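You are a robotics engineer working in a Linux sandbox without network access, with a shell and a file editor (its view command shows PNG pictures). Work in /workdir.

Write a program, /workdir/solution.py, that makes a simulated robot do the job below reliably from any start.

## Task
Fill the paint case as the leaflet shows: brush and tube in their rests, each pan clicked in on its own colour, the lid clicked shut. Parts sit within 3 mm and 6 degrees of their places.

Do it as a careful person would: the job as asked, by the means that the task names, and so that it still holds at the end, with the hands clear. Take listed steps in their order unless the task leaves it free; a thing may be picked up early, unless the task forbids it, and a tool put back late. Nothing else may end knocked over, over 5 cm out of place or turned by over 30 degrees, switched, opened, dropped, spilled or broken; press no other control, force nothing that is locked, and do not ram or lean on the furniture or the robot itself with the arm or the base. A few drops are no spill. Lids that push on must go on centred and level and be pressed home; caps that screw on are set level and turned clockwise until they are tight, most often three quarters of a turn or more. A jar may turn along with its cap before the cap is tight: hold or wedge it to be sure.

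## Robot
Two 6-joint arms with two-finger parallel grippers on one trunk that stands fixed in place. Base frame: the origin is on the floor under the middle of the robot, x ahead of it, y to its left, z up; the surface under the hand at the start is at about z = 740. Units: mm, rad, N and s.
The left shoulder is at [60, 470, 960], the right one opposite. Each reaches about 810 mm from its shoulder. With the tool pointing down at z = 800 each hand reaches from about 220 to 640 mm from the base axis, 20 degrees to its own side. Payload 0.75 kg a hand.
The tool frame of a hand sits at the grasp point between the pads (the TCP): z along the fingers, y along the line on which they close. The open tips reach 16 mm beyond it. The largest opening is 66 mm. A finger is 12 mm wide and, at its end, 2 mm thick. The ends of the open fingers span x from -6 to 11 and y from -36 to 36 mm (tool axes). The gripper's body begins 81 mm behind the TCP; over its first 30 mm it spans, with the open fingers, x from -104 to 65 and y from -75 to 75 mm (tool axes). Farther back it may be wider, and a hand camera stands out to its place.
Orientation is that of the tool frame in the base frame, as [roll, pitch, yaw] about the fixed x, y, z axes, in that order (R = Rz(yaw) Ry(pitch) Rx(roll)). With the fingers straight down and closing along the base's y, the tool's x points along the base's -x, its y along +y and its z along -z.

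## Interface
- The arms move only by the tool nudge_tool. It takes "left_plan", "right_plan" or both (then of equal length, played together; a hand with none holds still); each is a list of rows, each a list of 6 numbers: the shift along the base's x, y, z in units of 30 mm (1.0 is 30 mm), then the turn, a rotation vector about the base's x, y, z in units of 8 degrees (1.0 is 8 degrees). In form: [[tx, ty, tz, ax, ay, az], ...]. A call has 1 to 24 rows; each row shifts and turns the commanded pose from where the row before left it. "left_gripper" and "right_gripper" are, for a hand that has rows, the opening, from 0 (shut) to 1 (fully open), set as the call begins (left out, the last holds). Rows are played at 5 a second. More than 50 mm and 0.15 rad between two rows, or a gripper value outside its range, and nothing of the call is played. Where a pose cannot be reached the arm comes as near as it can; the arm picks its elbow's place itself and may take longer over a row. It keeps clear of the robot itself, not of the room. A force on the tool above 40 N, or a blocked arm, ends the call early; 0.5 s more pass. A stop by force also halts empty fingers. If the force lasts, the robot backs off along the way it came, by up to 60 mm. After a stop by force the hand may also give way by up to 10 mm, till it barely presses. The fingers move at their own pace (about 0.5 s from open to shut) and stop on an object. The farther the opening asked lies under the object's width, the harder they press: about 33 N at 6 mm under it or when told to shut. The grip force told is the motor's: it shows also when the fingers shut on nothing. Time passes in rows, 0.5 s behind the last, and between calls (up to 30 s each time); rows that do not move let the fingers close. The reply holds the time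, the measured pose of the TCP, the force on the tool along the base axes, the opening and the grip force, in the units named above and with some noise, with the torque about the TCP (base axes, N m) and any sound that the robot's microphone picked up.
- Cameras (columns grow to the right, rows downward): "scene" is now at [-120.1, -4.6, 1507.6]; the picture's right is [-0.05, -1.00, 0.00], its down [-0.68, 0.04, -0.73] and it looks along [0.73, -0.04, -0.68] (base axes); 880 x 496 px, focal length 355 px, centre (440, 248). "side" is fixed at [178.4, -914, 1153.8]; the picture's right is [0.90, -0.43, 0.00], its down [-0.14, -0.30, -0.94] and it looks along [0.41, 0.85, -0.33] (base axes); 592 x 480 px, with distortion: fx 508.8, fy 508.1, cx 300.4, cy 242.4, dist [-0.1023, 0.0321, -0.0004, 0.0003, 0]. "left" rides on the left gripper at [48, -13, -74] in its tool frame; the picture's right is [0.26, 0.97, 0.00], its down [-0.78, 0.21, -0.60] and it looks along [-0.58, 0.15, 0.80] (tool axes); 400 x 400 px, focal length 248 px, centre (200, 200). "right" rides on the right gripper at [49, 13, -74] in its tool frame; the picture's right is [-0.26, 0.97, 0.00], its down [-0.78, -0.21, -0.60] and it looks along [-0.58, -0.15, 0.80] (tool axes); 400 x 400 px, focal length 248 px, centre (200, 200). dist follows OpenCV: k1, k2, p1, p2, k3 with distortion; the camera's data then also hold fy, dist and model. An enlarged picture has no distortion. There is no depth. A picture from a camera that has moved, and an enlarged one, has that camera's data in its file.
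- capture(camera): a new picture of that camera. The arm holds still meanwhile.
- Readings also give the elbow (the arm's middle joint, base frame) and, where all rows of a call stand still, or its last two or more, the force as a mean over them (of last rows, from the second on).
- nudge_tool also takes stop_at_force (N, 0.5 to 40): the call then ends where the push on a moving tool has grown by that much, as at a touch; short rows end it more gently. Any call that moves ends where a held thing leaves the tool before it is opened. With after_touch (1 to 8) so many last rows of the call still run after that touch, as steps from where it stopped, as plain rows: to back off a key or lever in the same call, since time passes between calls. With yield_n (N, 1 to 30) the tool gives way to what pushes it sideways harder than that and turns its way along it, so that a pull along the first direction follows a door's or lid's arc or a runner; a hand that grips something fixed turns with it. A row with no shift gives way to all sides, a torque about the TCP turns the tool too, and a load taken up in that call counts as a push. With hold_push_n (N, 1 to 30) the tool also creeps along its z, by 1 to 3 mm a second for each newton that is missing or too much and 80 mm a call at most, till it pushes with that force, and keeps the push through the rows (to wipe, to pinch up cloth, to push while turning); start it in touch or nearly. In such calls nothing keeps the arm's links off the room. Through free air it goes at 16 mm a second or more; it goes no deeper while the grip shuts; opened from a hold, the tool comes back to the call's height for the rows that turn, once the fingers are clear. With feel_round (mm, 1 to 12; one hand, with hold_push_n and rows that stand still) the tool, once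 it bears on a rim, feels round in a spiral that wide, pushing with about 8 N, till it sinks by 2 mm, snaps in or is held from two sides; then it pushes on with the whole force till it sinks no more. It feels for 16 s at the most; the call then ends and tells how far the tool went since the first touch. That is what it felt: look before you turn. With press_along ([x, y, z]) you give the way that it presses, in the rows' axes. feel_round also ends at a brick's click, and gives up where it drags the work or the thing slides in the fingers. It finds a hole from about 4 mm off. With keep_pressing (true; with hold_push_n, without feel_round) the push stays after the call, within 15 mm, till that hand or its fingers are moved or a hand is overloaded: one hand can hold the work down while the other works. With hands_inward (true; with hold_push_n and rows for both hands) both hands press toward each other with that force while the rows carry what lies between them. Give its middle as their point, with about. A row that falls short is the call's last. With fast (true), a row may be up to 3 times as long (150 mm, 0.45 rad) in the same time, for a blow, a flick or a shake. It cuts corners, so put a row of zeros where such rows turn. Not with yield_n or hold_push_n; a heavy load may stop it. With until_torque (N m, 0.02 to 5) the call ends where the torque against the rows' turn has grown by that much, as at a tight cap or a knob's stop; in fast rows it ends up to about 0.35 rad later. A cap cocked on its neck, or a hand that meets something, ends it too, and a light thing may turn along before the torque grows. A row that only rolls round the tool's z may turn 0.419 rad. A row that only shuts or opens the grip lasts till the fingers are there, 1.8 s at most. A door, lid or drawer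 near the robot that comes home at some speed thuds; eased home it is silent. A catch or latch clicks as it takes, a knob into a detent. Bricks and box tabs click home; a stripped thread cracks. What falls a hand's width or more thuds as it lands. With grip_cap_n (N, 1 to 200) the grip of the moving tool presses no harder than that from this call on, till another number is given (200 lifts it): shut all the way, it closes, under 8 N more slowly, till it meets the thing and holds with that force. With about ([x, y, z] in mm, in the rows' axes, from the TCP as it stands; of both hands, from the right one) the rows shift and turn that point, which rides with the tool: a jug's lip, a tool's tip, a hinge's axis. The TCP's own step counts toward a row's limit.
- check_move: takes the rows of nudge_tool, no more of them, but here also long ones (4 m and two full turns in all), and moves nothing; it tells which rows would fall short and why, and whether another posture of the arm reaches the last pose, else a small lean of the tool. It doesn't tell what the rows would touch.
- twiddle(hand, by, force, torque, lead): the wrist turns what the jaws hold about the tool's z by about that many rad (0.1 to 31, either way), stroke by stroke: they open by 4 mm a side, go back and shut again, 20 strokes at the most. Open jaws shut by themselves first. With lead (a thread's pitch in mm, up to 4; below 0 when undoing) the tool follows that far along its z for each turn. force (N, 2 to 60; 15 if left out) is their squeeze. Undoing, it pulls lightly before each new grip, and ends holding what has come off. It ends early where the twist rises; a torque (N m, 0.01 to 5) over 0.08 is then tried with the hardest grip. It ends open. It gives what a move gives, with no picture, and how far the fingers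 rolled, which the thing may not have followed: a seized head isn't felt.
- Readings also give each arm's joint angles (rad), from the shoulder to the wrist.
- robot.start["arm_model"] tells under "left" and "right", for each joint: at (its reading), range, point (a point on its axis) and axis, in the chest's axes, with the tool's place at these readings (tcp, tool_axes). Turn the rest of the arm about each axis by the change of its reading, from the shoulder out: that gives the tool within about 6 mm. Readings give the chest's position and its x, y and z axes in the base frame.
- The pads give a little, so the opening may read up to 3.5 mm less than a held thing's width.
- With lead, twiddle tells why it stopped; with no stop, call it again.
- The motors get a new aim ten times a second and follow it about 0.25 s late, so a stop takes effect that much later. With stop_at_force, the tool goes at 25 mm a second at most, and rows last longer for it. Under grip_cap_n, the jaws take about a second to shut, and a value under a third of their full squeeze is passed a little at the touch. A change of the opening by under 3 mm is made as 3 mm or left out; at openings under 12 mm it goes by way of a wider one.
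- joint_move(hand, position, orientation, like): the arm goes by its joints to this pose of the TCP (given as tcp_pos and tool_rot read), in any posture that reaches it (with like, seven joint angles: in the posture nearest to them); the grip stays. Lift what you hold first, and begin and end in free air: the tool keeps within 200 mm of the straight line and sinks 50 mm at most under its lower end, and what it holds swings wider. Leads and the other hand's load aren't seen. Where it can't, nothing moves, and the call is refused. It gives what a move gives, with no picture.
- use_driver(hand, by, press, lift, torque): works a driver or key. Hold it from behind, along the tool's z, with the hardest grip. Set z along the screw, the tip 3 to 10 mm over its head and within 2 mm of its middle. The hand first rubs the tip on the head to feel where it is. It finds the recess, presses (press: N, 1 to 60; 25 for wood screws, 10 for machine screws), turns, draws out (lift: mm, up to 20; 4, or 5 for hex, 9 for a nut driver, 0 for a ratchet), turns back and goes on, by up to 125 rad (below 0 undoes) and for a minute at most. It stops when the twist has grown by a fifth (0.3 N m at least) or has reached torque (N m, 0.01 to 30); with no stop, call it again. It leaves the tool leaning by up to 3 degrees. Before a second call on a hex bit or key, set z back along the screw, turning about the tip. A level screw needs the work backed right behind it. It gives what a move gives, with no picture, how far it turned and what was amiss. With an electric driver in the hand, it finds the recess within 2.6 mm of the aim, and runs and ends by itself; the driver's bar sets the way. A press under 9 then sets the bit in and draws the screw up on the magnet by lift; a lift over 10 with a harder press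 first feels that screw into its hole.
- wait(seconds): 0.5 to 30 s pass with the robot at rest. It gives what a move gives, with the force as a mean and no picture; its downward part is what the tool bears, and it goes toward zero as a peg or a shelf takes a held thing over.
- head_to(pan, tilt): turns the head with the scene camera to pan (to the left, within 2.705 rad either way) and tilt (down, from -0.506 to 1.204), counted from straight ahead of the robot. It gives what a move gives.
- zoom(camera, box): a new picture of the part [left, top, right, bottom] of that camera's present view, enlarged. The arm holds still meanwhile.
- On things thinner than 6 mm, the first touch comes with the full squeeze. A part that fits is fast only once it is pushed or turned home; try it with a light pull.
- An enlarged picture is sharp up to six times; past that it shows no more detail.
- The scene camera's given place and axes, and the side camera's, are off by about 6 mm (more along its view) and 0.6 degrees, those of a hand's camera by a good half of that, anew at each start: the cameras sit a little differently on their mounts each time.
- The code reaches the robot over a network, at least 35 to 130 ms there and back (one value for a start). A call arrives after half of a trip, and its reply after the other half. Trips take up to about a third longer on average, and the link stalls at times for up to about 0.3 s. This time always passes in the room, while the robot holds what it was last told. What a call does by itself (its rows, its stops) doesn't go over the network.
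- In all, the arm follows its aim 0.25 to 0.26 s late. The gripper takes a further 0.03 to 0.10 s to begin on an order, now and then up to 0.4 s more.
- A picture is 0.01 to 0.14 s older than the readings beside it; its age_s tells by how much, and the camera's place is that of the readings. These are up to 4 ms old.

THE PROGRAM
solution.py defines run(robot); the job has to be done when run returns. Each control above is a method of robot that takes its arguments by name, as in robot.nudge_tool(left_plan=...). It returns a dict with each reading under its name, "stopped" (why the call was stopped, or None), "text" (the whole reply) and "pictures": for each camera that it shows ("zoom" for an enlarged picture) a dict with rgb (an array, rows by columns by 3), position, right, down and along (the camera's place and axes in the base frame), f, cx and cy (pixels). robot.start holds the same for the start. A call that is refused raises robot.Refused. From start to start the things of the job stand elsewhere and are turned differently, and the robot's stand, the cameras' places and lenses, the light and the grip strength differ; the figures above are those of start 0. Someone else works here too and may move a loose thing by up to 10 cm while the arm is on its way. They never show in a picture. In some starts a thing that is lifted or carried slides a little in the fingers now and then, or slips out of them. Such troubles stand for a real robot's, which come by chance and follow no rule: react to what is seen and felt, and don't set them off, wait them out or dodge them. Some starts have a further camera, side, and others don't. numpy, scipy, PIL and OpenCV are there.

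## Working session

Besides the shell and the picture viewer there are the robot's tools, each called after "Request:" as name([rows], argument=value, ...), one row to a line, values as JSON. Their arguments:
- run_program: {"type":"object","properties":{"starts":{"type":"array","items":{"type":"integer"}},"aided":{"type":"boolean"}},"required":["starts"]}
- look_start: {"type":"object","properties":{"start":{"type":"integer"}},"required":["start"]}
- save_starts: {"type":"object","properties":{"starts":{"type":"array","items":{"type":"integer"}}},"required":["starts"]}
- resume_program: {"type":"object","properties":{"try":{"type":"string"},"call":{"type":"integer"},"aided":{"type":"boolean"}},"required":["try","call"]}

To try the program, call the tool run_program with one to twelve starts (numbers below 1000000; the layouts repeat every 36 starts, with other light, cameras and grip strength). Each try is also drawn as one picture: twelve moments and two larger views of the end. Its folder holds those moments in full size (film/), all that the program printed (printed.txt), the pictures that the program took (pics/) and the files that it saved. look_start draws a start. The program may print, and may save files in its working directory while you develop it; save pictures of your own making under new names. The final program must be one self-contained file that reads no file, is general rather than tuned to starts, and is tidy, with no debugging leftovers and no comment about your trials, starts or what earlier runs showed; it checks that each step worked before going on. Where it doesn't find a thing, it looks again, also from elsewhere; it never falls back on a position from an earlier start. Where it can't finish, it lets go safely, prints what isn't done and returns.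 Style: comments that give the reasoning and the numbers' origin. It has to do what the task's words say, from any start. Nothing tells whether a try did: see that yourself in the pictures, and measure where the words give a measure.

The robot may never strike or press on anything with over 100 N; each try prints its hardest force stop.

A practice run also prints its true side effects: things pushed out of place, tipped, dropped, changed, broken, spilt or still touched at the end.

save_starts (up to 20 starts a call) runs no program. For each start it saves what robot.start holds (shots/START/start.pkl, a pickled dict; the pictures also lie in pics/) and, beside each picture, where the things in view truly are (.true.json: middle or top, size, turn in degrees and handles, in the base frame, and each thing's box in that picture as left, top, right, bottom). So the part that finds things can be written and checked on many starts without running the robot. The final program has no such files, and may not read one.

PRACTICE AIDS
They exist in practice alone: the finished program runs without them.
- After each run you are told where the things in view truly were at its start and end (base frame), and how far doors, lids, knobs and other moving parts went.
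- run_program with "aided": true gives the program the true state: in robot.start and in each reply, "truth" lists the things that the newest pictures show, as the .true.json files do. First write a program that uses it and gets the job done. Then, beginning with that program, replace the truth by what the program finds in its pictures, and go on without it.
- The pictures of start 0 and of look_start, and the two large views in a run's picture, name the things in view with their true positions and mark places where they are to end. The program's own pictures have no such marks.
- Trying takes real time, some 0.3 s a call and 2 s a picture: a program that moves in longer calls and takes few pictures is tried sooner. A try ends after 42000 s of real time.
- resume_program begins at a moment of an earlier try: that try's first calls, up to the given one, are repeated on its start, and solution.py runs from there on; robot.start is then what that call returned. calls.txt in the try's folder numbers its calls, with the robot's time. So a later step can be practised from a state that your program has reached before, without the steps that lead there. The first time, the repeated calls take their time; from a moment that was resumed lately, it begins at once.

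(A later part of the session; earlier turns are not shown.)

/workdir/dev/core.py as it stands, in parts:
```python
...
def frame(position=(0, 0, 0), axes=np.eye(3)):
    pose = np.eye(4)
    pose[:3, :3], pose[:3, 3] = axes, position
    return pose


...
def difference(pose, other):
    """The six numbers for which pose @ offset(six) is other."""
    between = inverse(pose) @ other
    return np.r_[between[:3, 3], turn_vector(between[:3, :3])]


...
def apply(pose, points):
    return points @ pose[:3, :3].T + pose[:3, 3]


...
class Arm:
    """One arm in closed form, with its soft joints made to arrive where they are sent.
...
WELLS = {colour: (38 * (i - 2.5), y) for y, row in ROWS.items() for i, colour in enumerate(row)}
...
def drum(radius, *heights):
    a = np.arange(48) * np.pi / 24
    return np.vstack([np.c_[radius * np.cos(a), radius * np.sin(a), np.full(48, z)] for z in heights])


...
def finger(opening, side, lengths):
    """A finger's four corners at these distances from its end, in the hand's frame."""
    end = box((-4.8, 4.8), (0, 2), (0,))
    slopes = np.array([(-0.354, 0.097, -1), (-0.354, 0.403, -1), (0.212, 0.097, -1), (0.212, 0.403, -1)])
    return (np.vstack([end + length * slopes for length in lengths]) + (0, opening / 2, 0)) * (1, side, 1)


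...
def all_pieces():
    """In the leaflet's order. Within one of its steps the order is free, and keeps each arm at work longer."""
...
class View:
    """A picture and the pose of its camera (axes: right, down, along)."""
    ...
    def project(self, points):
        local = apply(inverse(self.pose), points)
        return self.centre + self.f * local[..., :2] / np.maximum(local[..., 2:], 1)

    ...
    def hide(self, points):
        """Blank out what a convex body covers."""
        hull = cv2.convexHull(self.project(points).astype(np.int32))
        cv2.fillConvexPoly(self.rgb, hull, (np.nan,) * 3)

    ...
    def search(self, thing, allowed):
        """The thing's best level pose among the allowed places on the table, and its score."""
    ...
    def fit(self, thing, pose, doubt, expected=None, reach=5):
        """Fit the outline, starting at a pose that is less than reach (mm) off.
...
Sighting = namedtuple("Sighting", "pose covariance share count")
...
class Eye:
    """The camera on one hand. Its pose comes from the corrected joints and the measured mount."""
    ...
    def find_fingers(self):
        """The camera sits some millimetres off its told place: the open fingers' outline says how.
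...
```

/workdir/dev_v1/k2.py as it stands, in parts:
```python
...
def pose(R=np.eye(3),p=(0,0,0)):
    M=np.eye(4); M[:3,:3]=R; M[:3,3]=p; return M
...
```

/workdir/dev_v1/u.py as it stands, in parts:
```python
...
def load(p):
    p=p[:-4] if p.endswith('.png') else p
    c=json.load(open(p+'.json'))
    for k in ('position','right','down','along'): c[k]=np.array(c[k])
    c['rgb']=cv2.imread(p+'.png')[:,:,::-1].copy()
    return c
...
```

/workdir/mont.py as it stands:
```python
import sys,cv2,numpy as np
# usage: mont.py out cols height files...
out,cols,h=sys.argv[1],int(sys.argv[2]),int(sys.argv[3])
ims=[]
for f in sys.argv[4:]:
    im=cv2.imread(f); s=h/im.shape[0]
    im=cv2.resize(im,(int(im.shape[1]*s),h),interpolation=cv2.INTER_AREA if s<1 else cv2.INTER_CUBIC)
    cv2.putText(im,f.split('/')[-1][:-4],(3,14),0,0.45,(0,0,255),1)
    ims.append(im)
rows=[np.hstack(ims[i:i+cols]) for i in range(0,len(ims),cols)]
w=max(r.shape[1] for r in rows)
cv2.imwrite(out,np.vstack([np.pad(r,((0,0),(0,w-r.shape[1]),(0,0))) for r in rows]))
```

View /workdir/pics/a.png

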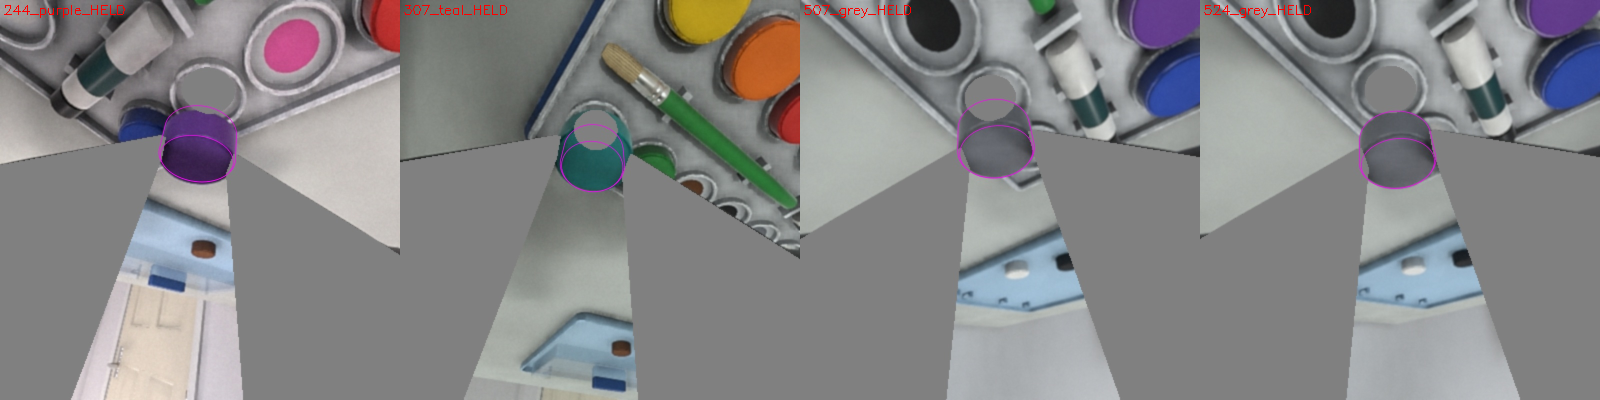

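```bash
cd /workdir && cat > dev/heldstat.py <<'EOF'
import sys,re,glob,pickle,numpy as np
np.set_printoptions(precision=1,suppress=True,linewidth=200)
R=re.compile(r'(\d+)  locate (\w+) (\w+) share (\S+) n (\d+) moved \[(.*?)\] \[(.*?)\] at \[(.*?)\] (\S+) true \(\[(.*?)\], (\S+), (\d+)\)')
A=lambda s:np.array(s.replace(',',' ').split(),float)
def held(run):
  for f in sorted(glob.glob(f'/workdir/runs/{run}_start*/log.txt')):
    L=open(f).read().split('\n'); fresh=False; off=None
    for i,l in enumerate(L):
        if re.search(r'grip \w+ 0 ',l): fresh=True
        m=R.match(l)
        if m and m[2]=='case': off=A(m[10])-A(m[8])-(0,0,1.5)
        if m and m[3]=='HELD':
            c=[R.match(k) for k in L[i:i+4]]; c=[k for k in c if k and k[2]=='case']; o=A(c[0][10])-A(c[0][8])-(0,0,1.5) if c else off
            t=A(m[10])-o-(0,0,18.5*(m[2]=='lid')); yield f,m,fresh,t; fresh=False
if __name__=='__main__':
  E={}
  for f,m,fresh,t in held(sys.argv[1]):
    if not fresh: continue
    exp=pickle.load(open(f.replace('log.txt',f'ov/{int(m[1]):03d}_{m[2]}.pkl'),'rb'))[4]; d=exp[:3,:3].T@(t-exp[:3,3]); e=exp[:3,:3].T@(t-A(m[8]))
    E.setdefault(f.split('/')[3],[]).append(np.r_[d,e])
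    if np.linalg.norm(d)>3.3 or int(m[12])>2 or float(m[4])<0.5: print(f.split('/')[3][9:],m[1],m[2],'true-expected',d,'true-fit',e,'tilt',m[12],'share',m[4])
  for k,v in E.items(): print(k,len(v),'median',np.median(v,0),'mad',1.48*np.median(abs(v-np.median(v,0)),0))
EOF
python dev/heldstat.py 021
```

```text
0 79 tube true-expected [ 1.   0.2 -0.5] true-fit [0.1 0.2 0. ] tilt 18 share 0.64
0 133 tube true-expected [ 1.6  0.2 -0. ] true-fit [ 1.9 -0.4  2.1] tilt 21 share 0.53
0 157 brush true-expected [-0.8 -0.5 -0.2] true-fit [ 0.2 -0.5  0. ] tilt 22 share 0.96
0 283 orange true-expected [-2.2 -0.5 -0.8] true-fit [-0.5 -0.7 -0.1] tilt 178 share 0.88
0 418 orange true-expected [-0.7 -0.4  0.2] true-fit [-0.6 -0.4  0.5] tilt 179 share 0.96
0 483 orange true-expected [-0.5 -0.7 -0.5] true-fit [-1.4 -0.9  0.5] tilt 178 share 0.93
0 553 orange true-expected [ 0.6 -0.2  0.8] true-fit [-1.3  1.   0.5] tilt 172 share 0.73
13 73 tube true-expected [-0.8 -1.6  2.5] true-fit [ 0.7 -1.   1.4] tilt 19 share 0.51
13 92 brush true-expected [0.6 0.4 3. ] true-fit [2.6 1.8 5.4] tilt 17 share 0.66
13 110 brush true-expected [-0.6  0.3  1.7] true-fit [-5.9  0.7  2.6] tilt 112 share 0.89
13 170 brush true-expected [-3.5 -0.3 -2.6] true-fit [-6.  -1.1 -3.2] tilt 140 share 0.99
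13 190 brush true-expected [0.2 0.1 1. ] true-fit [0.3 0.2 1.4] tilt 136 share 0.99
13 205 brush true-expected [-0.2  0.  -0. ] true-fit [ 0.4 -0.2  0.6] tilt 135 share 1.00
13 452 grey true-expected [1.6 4.8 4.3] true-fit [-2.   6.2  3. ] tilt 1 share 0.77
13 525 lid true-expected [-1.2 -0.1  3.3] true-fit [-2.3  0.8  4.8] tilt 0 share 0.88
16 128 tube true-expected [ 1.3  1.4 -0.3] true-fit [-0.4  2.   0.4] tilt 16 share 0.69
16 148 brush true-expected [-7.8 -1.2 -1.9] true-fit [-9.4 -2.  -2. ] tilt 8 share 0.94
16 167 brush true-expected [-0.  -1.9 -1.9] true-fit [-4.2 -1.9 -0.7] tilt 8 share 0.87
16 224 yellow true-expected [ 3.1  1.  -1. ] true-fit [ 2.6  1.7 -0. ] tilt 0 share 0.93
2 78 tube true-expected [ 0.8 -1.2 -0.1] true-fit [-0.  -1.3  0.6] tilt 15 share 0.60
2 111 brush true-expected [0.8 0.7 1.1] true-fit [0.1 0.7 0.2] tilt 19 share 0.91
2 290 teal true-expected [ 0.3 -1.9 -0.8] true-fit [-1.4 -4.9  0.3] tilt 0 share 0.24
2 449 white true-expected [-1.9  1.9  2.8] true-fit [-1.8  2.3  2.3] tilt 1 share 0.96
2 637 brush true-expected [ 0.1  0.6 -0.2] true-fit [ 0.5  0.5 -0.4] tilt 64 share 0.91
20 110 tube true-expected [-1.4  0.6  1.3] true-fit [-0.1  0.5 -0.1] tilt 13 share 0.65
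20 128 tube true-expected [-0.1  2.2  1.7] true-fit [-0.1  2.1  1. ] tilt 16 share 0.65
20 147 brush true-expected [-1.   0.1 -0.9] true-fit [ 0.5  0.4 -1. ] tilt 16 share 0.98
20 164 brush true-expected [-2.1 -0.3  0.4] true-fit [ 0.5 -0.1 -0.3] tilt 7 share 0.98
20 309 green true-expected [-0.4 -2.9 -0. ] true-fit [-3.9 -6.1  0.7] tilt 0 share 0.24
20 427 white true-expected [-1.5 -0.3  1.6] true-fit [-0.4 -4.4  2.1] tilt 0 share 0.16
20 546 lid true-expected [-1.5 -0.2  3.8] true-fit [-4.1  0.7  5.5] tilt 0 share 0.77
20 638 lid true-expected [-3.1  0.2  5.6] true-fit [-3.1  1.   4.9] tilt 0 share 0.70
22 63 tube true-expected [-4.7 -0.2  1.9] true-fit [-3.1  4.   1.8] tilt 7 share 0.19
22 86 tube true-expected [ 0.6 -1.8 -0.3] true-fit [ 1.8 -1.7 -0.6] tilt 11 share 0.57
22 104 tube true-expected [ 0.9 -0.4  1. ] true-fit [ 1.2 -1.   1.8] tilt 9 share 0.46
22 123 brush true-expected [-1.3 -0.4  0.9] true-fit [-0.3 -0.3  0.1] tilt 11 share 0.99
22 244 purple true-expected [-1.7  1.1  1. ] true-fit [-1.1  1.2  1.7] tilt 0 share 0.34
22 266 purple true-expected [-0.4  0.2  1.9] true-fit [-1.1 -0.2  3. ] tilt 0 share 0.35
22 306 purple true-expected [-1.8  0.5  2.5] true-fit [-0.6  0.5  1.8] tilt 3 share 0.63
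22 367 purple true-expected [ 0.3 -0.6  2.4] true-fit [ 0.1 -1.2  2.8] tilt 0 share 0.36
22 431 purple true-expected [-0.8  0.3  2.8] true-fit [-0.8  0.2  4. ] tilt 1 share 0.31
22 461 purple true-expected [-0.5 -0.5  2.3] true-fit [-0.7 -1.   3. ] tilt 2 share 0.37
22 504 purple true-expected [-1.5 -0.4  2.1] true-fit [-1.3 -0.8  3. ] tilt 1 share 0.35
33 79 tube true-expected [ 0.1 -1.  -1.4] true-fit [ 0.3 -0.9 -0.5] tilt 27 share 0.63
33 103 brush true-expected [ 1.4 -0.6  1.8] true-fit [-0.1  0.3  4. ] tilt 32 share 0.61
33 122 brush true-expected [-1.8 -0.2 -1.4] true-fit [-9.   1.3 -0.9] tilt 1 share 0.31
33 139 brush true-expected [-1.4  0.5 -1.4] true-fit [-6.4  0.2 -0.9] tilt 22 share 0.89
33 153 brush true-expected [-1.7 -0.4 -1.5] true-fit [-5.  -0.7 -0.8] tilt 122 share 0.93
33 172 brush true-expected [-5.9 -0.1  1.5] true-fit [-1.   0.8  4.3] tilt 119 share 0.69
33 213 brush true-expected [-1.1  0.1  8.7] true-fit [-1.5  0.3  8.1] tilt 112 share 0.60
33 231 brush true-expected [-2.8 -0.9 -0.5] true-fit [-7.9 -1.   0.3] tilt 112 share 0.86
33 249 brush true-expected [-1.2 -0.4 -2.6] true-fit [-10.2  -0.7  -1.4] tilt 35 share 0.94
33 270 brush true-expected [2.5 0.1 1.9] true-fit [5.8 2.6 3.8] tilt 50 share 0.42
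33 357 brush true-expected [ 3.4 -0.8  0.8] true-fit [ 5.3 -0.1  2.6] tilt 106 share 0.66
33 455 brush true-expected [-6.4  0.3  0.6] true-fit [-1.6  0.6  2.6] tilt 114 share 0.61
33 496 brush true-expected [-5.5  0.2  0.8] true-fit [-2.5  3.5  1.9] tilt 118 share 0.31
33 624 yellow true-expected [-0.2 -0.4  1.7] true-fit [-3.4 -0.7  3.6] tilt 180 share 0.60
33 717 yellow true-expected [ 0.6 -0.8  0.8] true-fit [-2.  -0.7  2.6] tilt 178 share 0.67
33 807 yellow true-expected [ 2.1 -0.6 -1.4] true-fit [-1.  -1.2  1.7] tilt 178 share 0.56
33 911 yellow true-expected [ 0.8 -0.2  0.4] true-fit [-0.2 -0.   1.3] tilt 179 share 0.78
33 996 yellow true-expected [ 2.4 -0.2 -2.4] true-fit [ 1.4  0.8 -1.6] tilt 178 share 0.73
33 1031 yellow true-expected [-0.5  0.5  0.6] true-fit [0.9 0.6 0.2] tilt 177 share 0.66
33 1129 yellow true-expected [ 0.  -0.2 -2.6] true-fit [ 0.5  0.1 -1.2] tilt 174 share 0.65
021_start0 10 median [ 0.1 -0.3 -0.1 -0.2 -0.2  0.5] mad [1.4 0.3 0.7 0.9 0.5 0.7]
021_start13 19 median [-0.1 -0.1  1.6  0.3 -0.   1.4] mad [1.4 0.5 1.2 0.6 0.7 0.6]
021_start16 16 median [ 0.2 -0.3 -0.  -0.1  0.2  0.9] mad [1.5 1.6 1.1 0.9 2.2 0.7]
021_start2 19 median [-0.2  0.1  0.7 -0.4  0.2  0.4] mad [0.8 0.9 1.2 1.3 0.7 0.6]
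021_start20 20 median [-0.6  0.1  1.1 -0.   0.4  1. ] mad [0.8 1.  0.9 0.7 1.  0.9]
021_start22 16 median [-0.5 -0.2  1.7 -0.4 -0.2  1.8] mad [1.2 0.6 1.1 0.9 1.1 1.6]
021_start33 22 median [-0.3 -0.2  0.6 -1.3  0.1  1.6] mad [1.9 0.4 1.9 2.9 1.1 3.2]
```

```bash
cd /workdir/runs && f() { awk -v a=$2 -v b=$3 '$1>=a && $1<=b' 021_start$1/log.txt | grep -v -E "FALLEN|SLID|survey|off|calib" | sed -E 's/ +/ /g; s/share //; s/locate //' | cut -c1-135; }; echo "-- 0 tube slip"; f 0 58 76 | grep -v settle; echo "-- 20 case"; f 20 23 33;  echo "-- 13 purple"; f 13 318 331 | grep -v settle; echo "-- 2 black"; f 2 502 514 | grep -v settle; echo "-- 0 orange";  f 0 232 243 | grep -v settle
```

```text
-- 0 tube slip
59 tube LYING 0.72 n 77 moved [ 0.3 3.6 -1.6] [-0. 0.1 -0.5] at [647.3 217.6 750.9] -11.5 true ([649.0, 213.0, 751.0], -12.0, 0)
59 move left 3.2 [321.8 -66. 755. ]
63 grip left 0 -> 11.5 F [-5. 1.3 1.4]
64 REPLY nudge_tool stopped in row 3 (left hand): the held thing left the tool; the commanded pose is now the measured one ['stopped in
64 ## 64 Setback: the left arm stopped: stopped in row 3 (left hand): the held thing left the tool; the commanded pose is now the measu
65 grip left 7.0 -> 5.9 F [ 1.3 -0.9 0. ]
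70 slide None
70 == put_in tube t 132.6
70 move left 1.8 [321.8 -66. 755. ]
73 tube LYING 0.71 n 75 moved [ 0.2 3.1 -1.3] [-0. 0.1 -0.4] at [647.7 215.4 751.2] -11.6 true ([650.0, 211.0, 751.0], -12.0, 11)
73 move left 2.7 [321.8 -66. 755. ]
76 grip left 0 -> 12.9 F [ 9.3 -3.5 1.7]
-- 20 case
24 slide ('right', array([-73., 0., 2.]), array([376., -30., 746.]), -3)
26 case LYING 0.01 n 2 moved [22. 4.7 -0.1] [ 0. 0. -0.3] at [564.1 -72.9 745.9] 26.4 true ([481.0, -87.0, 747.0], 29.0, 0)
26 ## 26 Setback: the case is not where it was.
27 grip right 66.0 -> 65.9 F [-0.5 -0.3 -0.5]
32 slide ('right', array([-4.5, 0. , 2. ]), array([376., -30., 746.]), -2)
-- 13 purple
320 purple LYING 0.00 n 0 moved [-28.6 6.7 0. ] [-0. 0. -3.4] at [612.7 329.1 751. ] 175.9 true ([527.0, 332.0, 751.0], -140.0, 0)
320 ## 320 Setback: the purple is not where it was.
321 grip left 66.0 -> 66.0 F [1. 0.2 0.1]
326 slide None
326 == put_in purple t 590.4
326 move left 1.0 [304. 74.6 753. ]
328 purple LYING 0.99 n 82 moved [-5.7 1.2 0.7] [ 0. -0. -0.6] at [528.9 330.3 751.7] 97.7 true ([527.0, 332.0, 751.0], -140.0, 0)
328 move left 1.0 [304. 74.6 753. ]
-- 2 black
502 lower black False [-2.1 5.5 -8.4] [-0.9 4.1 1. ]
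504 black HELD 0.32 n 29 moved [ 2.7 0.6 -1.9] [ 0.1 0.1 -0.2] at [395.8 -96.3 777.3] -61.9 true ([388.0, -95.0, 798.0], 79.0, 3)
504 ## 504 Setback: the black is not where it was.
510 grip left 37 -> 36.8 F [ 0.2 0.2 -0.8]
-- 0 orange
232 lower orange False [-0.3 -0.2 -1.2] [-3.7 -4.1 0.5]
234 orange HELD 0.66 n 49 moved [ 8.3 -1.2 -1.1] [ 0. 0.1 -0.3] at [429.1 42.5 775.9] 50.1 true ([425.0, 36.0, 783.0], 92.0, 0)
234 case LYING 0.99 n 129 moved [-0.4 0.1 -0. ] [-0.1 0. 0.3] at [363.6 6.2 745.6] -119.4 true ([365.0, 5.0, 747.0], -120.0, 0)
240 press 3 [-65.6 -90.2 13.9] [-4.6 -4.8 0.8] 28.3
241 press 7 [-66. -91.2 7.2] [ 3. 2.9 -0.6] 28.3
242 lower orange False [-65.6 -90.8 6.9] [ 2.1 2. -0.2]
242 ## 242 Setback: there is no way to carry the orange.
```

```bash
cd /workdir && cat > dev/t32.py <<'EOF'
import sys; sys.path.insert(0,'/workdir/dev')
from core import *
import pickle,json,glob
np.set_printoptions(precision=1,suppress=True,linewidth=160)
def pic(f):
    d=json.load(open(f[:-4]+'.json')); d['rgb']=cv2.imread(f)[...,::-1].copy(); return d
class Fake:
    def __init__(s,st,d): s.start=st; s.d=d
    def capture(s,camera): return {'pictures':{camera:pic(sorted(glob.glob(f'{s.d}/pics/*_{camera}.png'))[1])}}
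ims=[]
for s in map(int,sys.argv[1:]):
    st=pickle.load(open(f'/workdir/shots/{s}/start.pkl','rb')); R=Fake(st,f'/workdir/runs/021_start{s}')
    for h in('left','right'):
        E=Eye(Arm(R,h)); m0=E.mount; E.find_fingers(); d=difference(m0@E.fingers.pose,np.eye(4)); print(s,h,d[:3],np.degrees(d[3:]),'share %.2f'%E.fingers.share,E.fingers.count,np.sqrt(np.diag(E.fingers.covariance))[:3])
        if s==int(sys.argv[1]):
            p=st['pictures'][h]; rgb=np.maximum(p['rgb'],R.capture(h)['pictures'][h]['rgb']); V=View(rgb,p['f'],(p['cx'],p['cy']),E.mount); im=cv2.resize(rgb[...,::-1],None,fx=2,fy=2)
            for side in 1,-1: cv2.polylines(im,[(cv2.convexHull(V.project(finger(66,side,(0,25))).astype(np.float32))*32-8).astype(np.int32)],True,(255,0,255),1,cv2.LINE_AA,4)
            ims.append(im[200:560])
cv2.imwrite('/workdir/pics/a.png',np.hstack(ims))
EOF
python dev/t32.py 4 16 33 20 2 22 0 13
```

```text
4 left [-2.6  1.2  3.8] [-0.5 -0.   1.2] share 0.48 61 [0.1 0.1 0.1]
4 right [-2.1 -3.1  1.5] [-0.  -0.   0.1] share 0.72 90 [0.1 0.1 0.1]
16 left [ 0.4  0.3 -2.4] [ 0.1 -0.  -0.3] share 0.61 71 [0.1 0.1 0.1]
16 right [-3.4 -0.4 -0.4] [ 0.1 -0.1  0. ] share 0.62 76 [0.1 0.1 0.2]
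33 left [-2.5 -0.8  3.3] [ 0.  -0.  -0.2] share 0.74 93 [0.1 0.1 0.1]
33 right [-1.7 -5.2  4.1] [ 0.1 -0.1 -0. ] share 0.63 81 [0.1 0.1 0.1]
20 left [-1.6 -1.  -2.3] [-0.1 -0.  -0. ] share 0.65 76 [0.1 0.1 0.2]
20 right [ 0.2 -1.7  0.1] [ 0.1 -0.1 -0. ] share 0.62 75 [0.1 0.1 0.2]
2 left [-0.8  4.2  2.6] [-0.   0.1 -0.1] share 0.63 80 [0.1 0.1 0.2]
2 right [-0.8 -4.1 -3.7] [-0.  -0.   0.1] share 0.62 72 [0.1 0.1 0.2]
22 left [-1.9  2.2  1.5] [-0.   0.1 -0.1] share 0.65 80 [0.1 0.1 0.1]
22 right [-0.7  1.2  3.6] [ 0.  -0.1  0.1] share 0.62 78 [0.1 0.1 0.2]
0 left [-0.5  1.2 -3.6] [-0.   0.  -0.2] share 0.64 74 [0.1 0.1 0.2]
0 right [ 0.  -4.4 -2.8] [-0.   0.   0.2] share 0.66 78 [0.1 0.1 0.2]
13 left [ 4.1 -2.7  2.4] [-0.1  0.1 -0.1] share 0.65 77 [0.1 0.1 0.2]
13 right [-2.3  4.4 -0.1] [-0.  -0.1  0.1] share 0.62 75 [0.1 0.1 0.2]
```

View /workdir/pics/a.png

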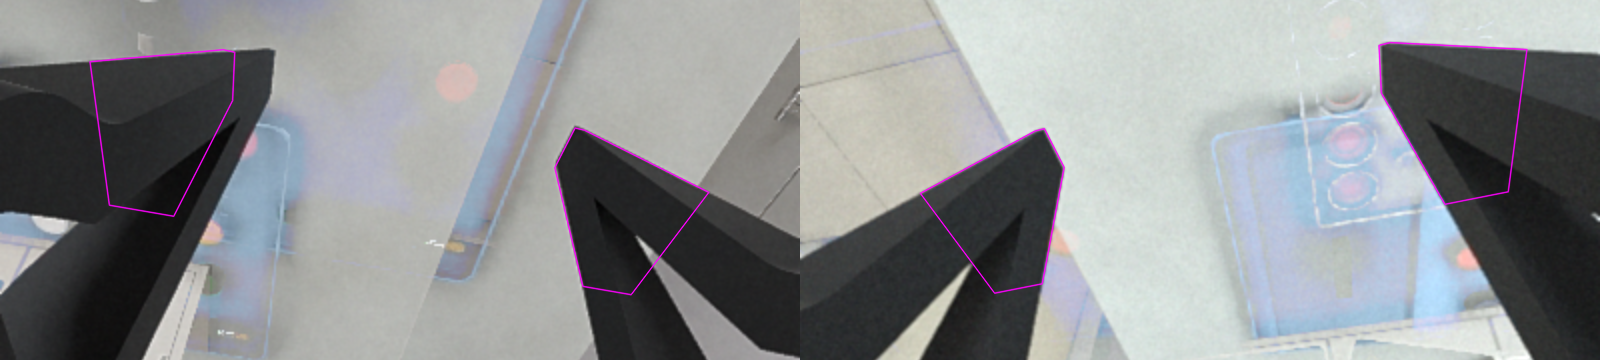

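```bash
cd /workdir/runs && f() { awk -v a=$2 -v b=$3 '$1>=a && $1<=b' 021_start$1/log.txt | grep -v -E "FALLEN|survey|off|calib" | sed -E 's/ +/ /g; s/share //; s/locate //' | cut -c1-135; }; f 0 216 240 | grep -v "press" ; echo "-- 20 lid"; f 20 528 560 | grep -v -E "settle|SLID|press (11|14|17|20|23|26)";  f 20 561 672 | grep -E "tube|brush|lid LY" ; echo "-- 22 tube"; grep -E "locate tube LYING" 021_start22/log.txt | sed -E 's/ +/ /g' | cut -c1-150 | tail -2; cd ..; python mont.py pics/a.png 4 400 $(ls runs/021_start33/ov/*brush_LYING.jpg | sed -n '2p;4p') $(ls runs/021_start20/ov/*lid_LYING.jpg | head -1) runs/021_start20/ov/546_lid_HELD.jpg
```

```text
216 settle right 0.8 [-0.4 -0. 0.7] F [-2.6 -1.5 -0.1] lean 15 at [ 602.7 -290.4 753.1]
217 grip right 0 -> 28.3 F [ 3.8 -0.1 0.1]
220 orange HELD 0.94 n 66 moved [ 1.4 0. -0. ] [-0.1 -0.1 -0.3] at [424.7 41.2 781.6] 50.5 true ([426.0, 39.0, 782.0], 94.0, 1)
220 orange SLID 0.63 n 58 moved [ 19. -1.3 -16.8] [ 0.1 -31.4 -0.3] at [436.9 54.1 764.9] 50.4 true ([426.0, 39.0, 782.0], 94.0, 1)
220 case LYING 0.97 n 109 moved [-0.2 0.3 -1.1] [-0.1 0.1 -0.5] at [363.3 5.9 745.6] -119.7 true ([365.0, 4.0, 747.0], -120.0, 0)
221 settle right 0.8 [-0.4 0.7 -0.2] F [-0.8 -0.7 -0.9] lean 15 at [423.5 38.3 764. ]
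232 lower orange False [-0.3 -0.2 -1.2] [-3.7 -4.1 0.5]
234 orange HELD 0.66 n 49 moved [ 8.3 -1.2 -1.1] [ 0. 0.1 -0.3] at [429.1 42.5 775.9] 50.1 true ([425.0, 36.0, 783.0], 92.0, 0)
234 orange SLID 0.69 n 61 moved [ 21.4 -1.7 -13.2] [ -0.2 -35.8 -0.3] at [437.7 52.2 763.6] 50.1 true ([425.0, 36.0, 783.0], 92.0, 0)
234 case LYING 0.99 n 129 moved [-0.4 0.1 -0. ] [-0.1 0. 0.3] at [363.6 6.2 745.6] -119.4 true ([365.0, 5.0, 747.0], -120.0, 0)
238 settle right 116.1 [-68.2 -94. 2.3] F [-2.6 -3.1 -0.4] lean 21 at [417.3 33.4 786.2]
-- 20 lid
528 press 7 [0.1 1.7 0.8] [ 1.1 -1.2 9.6] 28.5
529 REPLY nudge_tool None ['heard: snap']
530 lower black True [-0.1 0.9 -0.4] [ 2.5 -4.9 0.6]
531 grip left 37 -> 37.4 F [ 1.3 -3.3 -1. ]
534 case LYING 0.87 n 118 moved [0.9 0.1 0.7] [0. 0. 0.4] at [320.2 10.1 746.6] -91.1 true ([318.0, 9.0, 747.0], -90.0, 0)
534 tube LYING 0.70 n 58 moved [-2.4 -0.2 -0.9] [-0. -0. 0.] at [318.5 -70.8 754.5] -91.1 true ([318.0, -71.0, 755.0], -90.0, 23)
534 inspect tube True
536 case LYING 0.74 n 178 moved [-0.4 -0.7 0.3] [-0.2 0.2 0.1] at [319.5 10.6 746.9] -91.0 true ([318.0, 9.0, 747.0], -90.0, 0)
536 brush LYING 0.93 n 90 moved [-0.6 -0.4 0.4] [ 0. -0. -0.3] at [319.9 50.2 756.5] -91.3 true ([318.0, 49.0, 755.0], -90.0, 0)
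536 inspect brush True
536 == put_in lid t 951.7
536 move right 0.0 [319.5 10.6 746.9]
540 lid LYING 0.97 n 67 moved [-4.3 5.8 -0.7] [-0. -0. 0.4] at [ 540.8 -469.6 743.3] 179.1 true ([545.0, -465.0, 762.0], 0.0, 0)
540 move right 0.0 [319.5 10.6 746.9]
543 grip right 0 -> 13.3 F [3.4 0.2 0.6]
546 lid HELD 0.77 n 54 moved [ 2.7 -0.9 -1.7] [ 0.2 0.1 -0.1] at [319.5 12.8 773.4] 88.8 true ([318.0, 7.0, 796.0], 90.0, 0)
546 case LYING 0.77 n 147 moved [-0.1 -0.7 -0. ] [ 0. -0.3 -0.1] at [318.8 10.7 746.9] -91.1 true ([318.0, 9.0, 747.0], -90.0, 0)
552 press 3 [ 0.4 0.6 -0.8] [1.6 2.6 1.8] 13.3
553 press 7 [ 0.7 0.1 -2.6] [-0.4 -2.8 8.1] 13.3
560 press 29 [ 0.5 0. -2.6] [ 1.6 3.2 31.3] 13.3
626 tube LYING 0.70 n 58 moved [-2.4 -0.1 -0.8] [-0. -0. 0.2] at [317.9 -70.8 754.9] -91.1 true ([317.0, -72.0, 755.0], -90.0, 23)
626 inspect tube True
628 brush LYING 0.92 n 88 moved [-2.2 -0.6 0.8] [ 0. -0. -0.5] at [319.6 51.3 756.4] -91.6 true ([318.0, 50.0, 755.0], -91.0, 0)
628 inspect brush True
632 lid LYING 1.00 n 69 moved [-4.6 5.2 -1.1] [-0. -0. 0.3] at [ 539.3 -468.4 742.2] 179.0 true ([543.0, -464.0, 762.0], 0.0, 0)
-- 22 tube
98 locate tube LYING share 0.86 n 96 moved [-1. -0.1 -0.6] [ 0. -0. -0.1] at [ 317.9 -140.2 754.8] -107.4 true ([322.0, -142.0, 755.0], -107.0, 10)
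109 locate tube LYING share 0.69 n 75 moved [ 0.2 -0.3 -0.3] [ 0. -0.1 -0.2] at [ 318.6 -138.1 755. ] -108.3 true ([323.0, -140.0, 755.0], -108.0, 3)
```

View /workdir/pics/a.png

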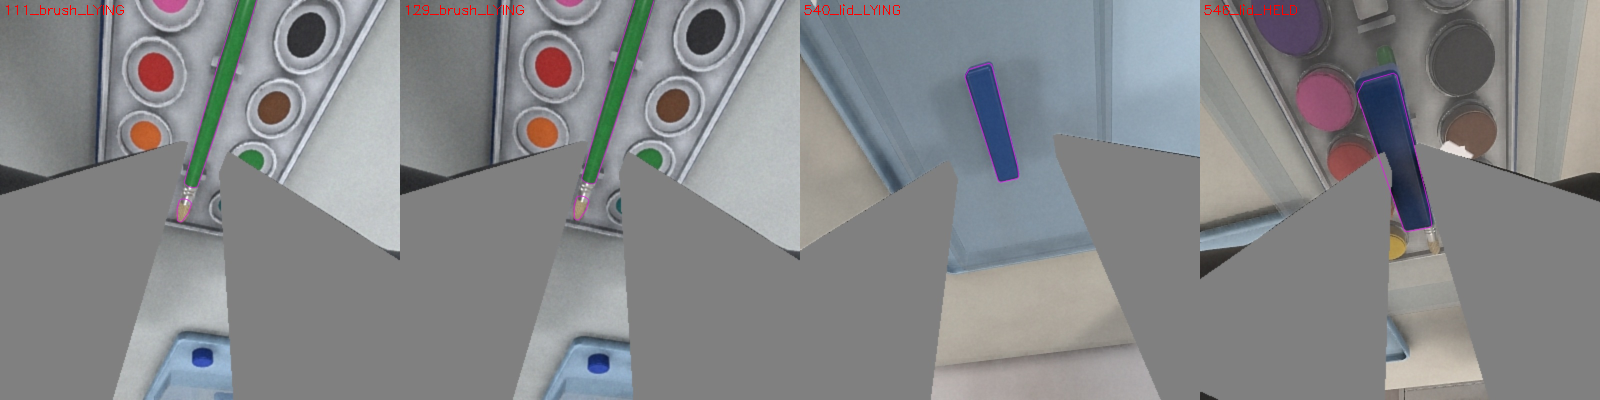

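```bash
cd /workdir
cat > dev/t33.py <<'EOF'
import sys; sys.path.insert(0,'/workdir/dev')
import core
from core import *
from heldstat import held
import glob,pickle
np.set_printoptions(precision=1,suppress=True,linewidth=160)
D=[]; P={p.name:p for p in all_pieces()}
for f,m,fresh,t in held('021'):
    if not fresh or m[2] not in WELLS or int(m[12])>3: continue
    d=f[:-7]; n=int(m[1]); pose,white,F,c,exp,tr,_,case=pickle.load(open(f'{d}ov/{n:03d}_{m[2]}.pkl','rb'))
    raw=cv2.imread(glob.glob(f'{d}pics/{n:03d}_*.png')[0])[...,::-1]; hid=cv2.imread(f'{d}ov/{n:03d}_{m[2]}.png').max(2)==0
    V=View(raw,F,c,pose); V.white=white; W=View(raw,F,c,pose); W.hide(apply(case@P[m[2]].seat,drum(12,-7))); dot=np.isnan(W.rgb[...,0])
    D.append((V,hid,dot,P[m[2]],exp,t,f.split('/')[3][9:]+'/'+m[1]))
def bench(name,fn,mask=False,slide=(0,0,0)):
    E=[];S=[];bad=[]
    for V0,hid,dot,p,exp,t,tag in D:
        V=View(V0.rgb,V0.f,V0.centre,V0.pose); V.white=V0.white; V.rgb[hid if mask else hid&~dot]=np.nan
        s=fn(V,p,exp@frame(slide)); e=exp[:3,:3].T@(t-s.pose[:3,3]); E.append(e); S.append(s.share)
        if abs(e[0])>3.2: bad.append(f'{tag}{p.name}:{e[0]:.0f}/{s.share:.2f}')
    E=np.array(E); print(name,len(E),'med',np.median(E,0),'sd',E.std(0).round(2).tolist(),'share pct',np.percentile(S,(0,5,25,50)).round(2).tolist(),*bad[:6])
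if __name__=='__main__':
    H=(1.2,0.4,0.8,0.005,0.005,0.005); SL=(5,0.4,4,0.005,0.005,0.005)
    bench('expected',lambda V,p,e:Sighting(e,0,1,1))
    def mk(b,k):
        def likeness(self,seen,colour):
            wanted = np.log(np.minimum(colour, 255 / self.white) + 0.08).astype(np.float32)
            ratio = np.log(seen / self.white + 0.08) - wanted
            brightness = ratio.mean(-1); hue = (ratio ** 2).sum(-1) - 3 * brightness ** 2
            return np.exp(-0.5 * (hue / (0.06 + 0.28 * wanted.std(-1)) ** 2 + (brightness / (0.3+(brightness<0)*(b+k*wanted.std(-1)))) ** 2))
        return likeness
    for b,k in (0,0),(0,1.5),(0.3,1),(0.6,0):
        View.likeness=mk(b,k)
        for mask in False,True: bench(f'fit b{b} k{k} mask {mask}',lambda V,p,e:V.fit(p,e,H,reach=3),mask)
EOF
python dev/t33.py
```

```text
Traceback (most recent call last):
  File "/workdir/dev/t33.py", line 11, in <module>
    raw=cv2.imread(glob.glob(f'{d}pics/{n:03d}_*.png')[0])[...,::-1]; hid=cv2.imread(f'{d}ov/{n:03d}_{m[2]}.png').max(2)==0
                   ~~~~~~~~~~~~~~~~~~~~~~~~~~~~~~~~~~~^^^
IndexError: list index out of range
```

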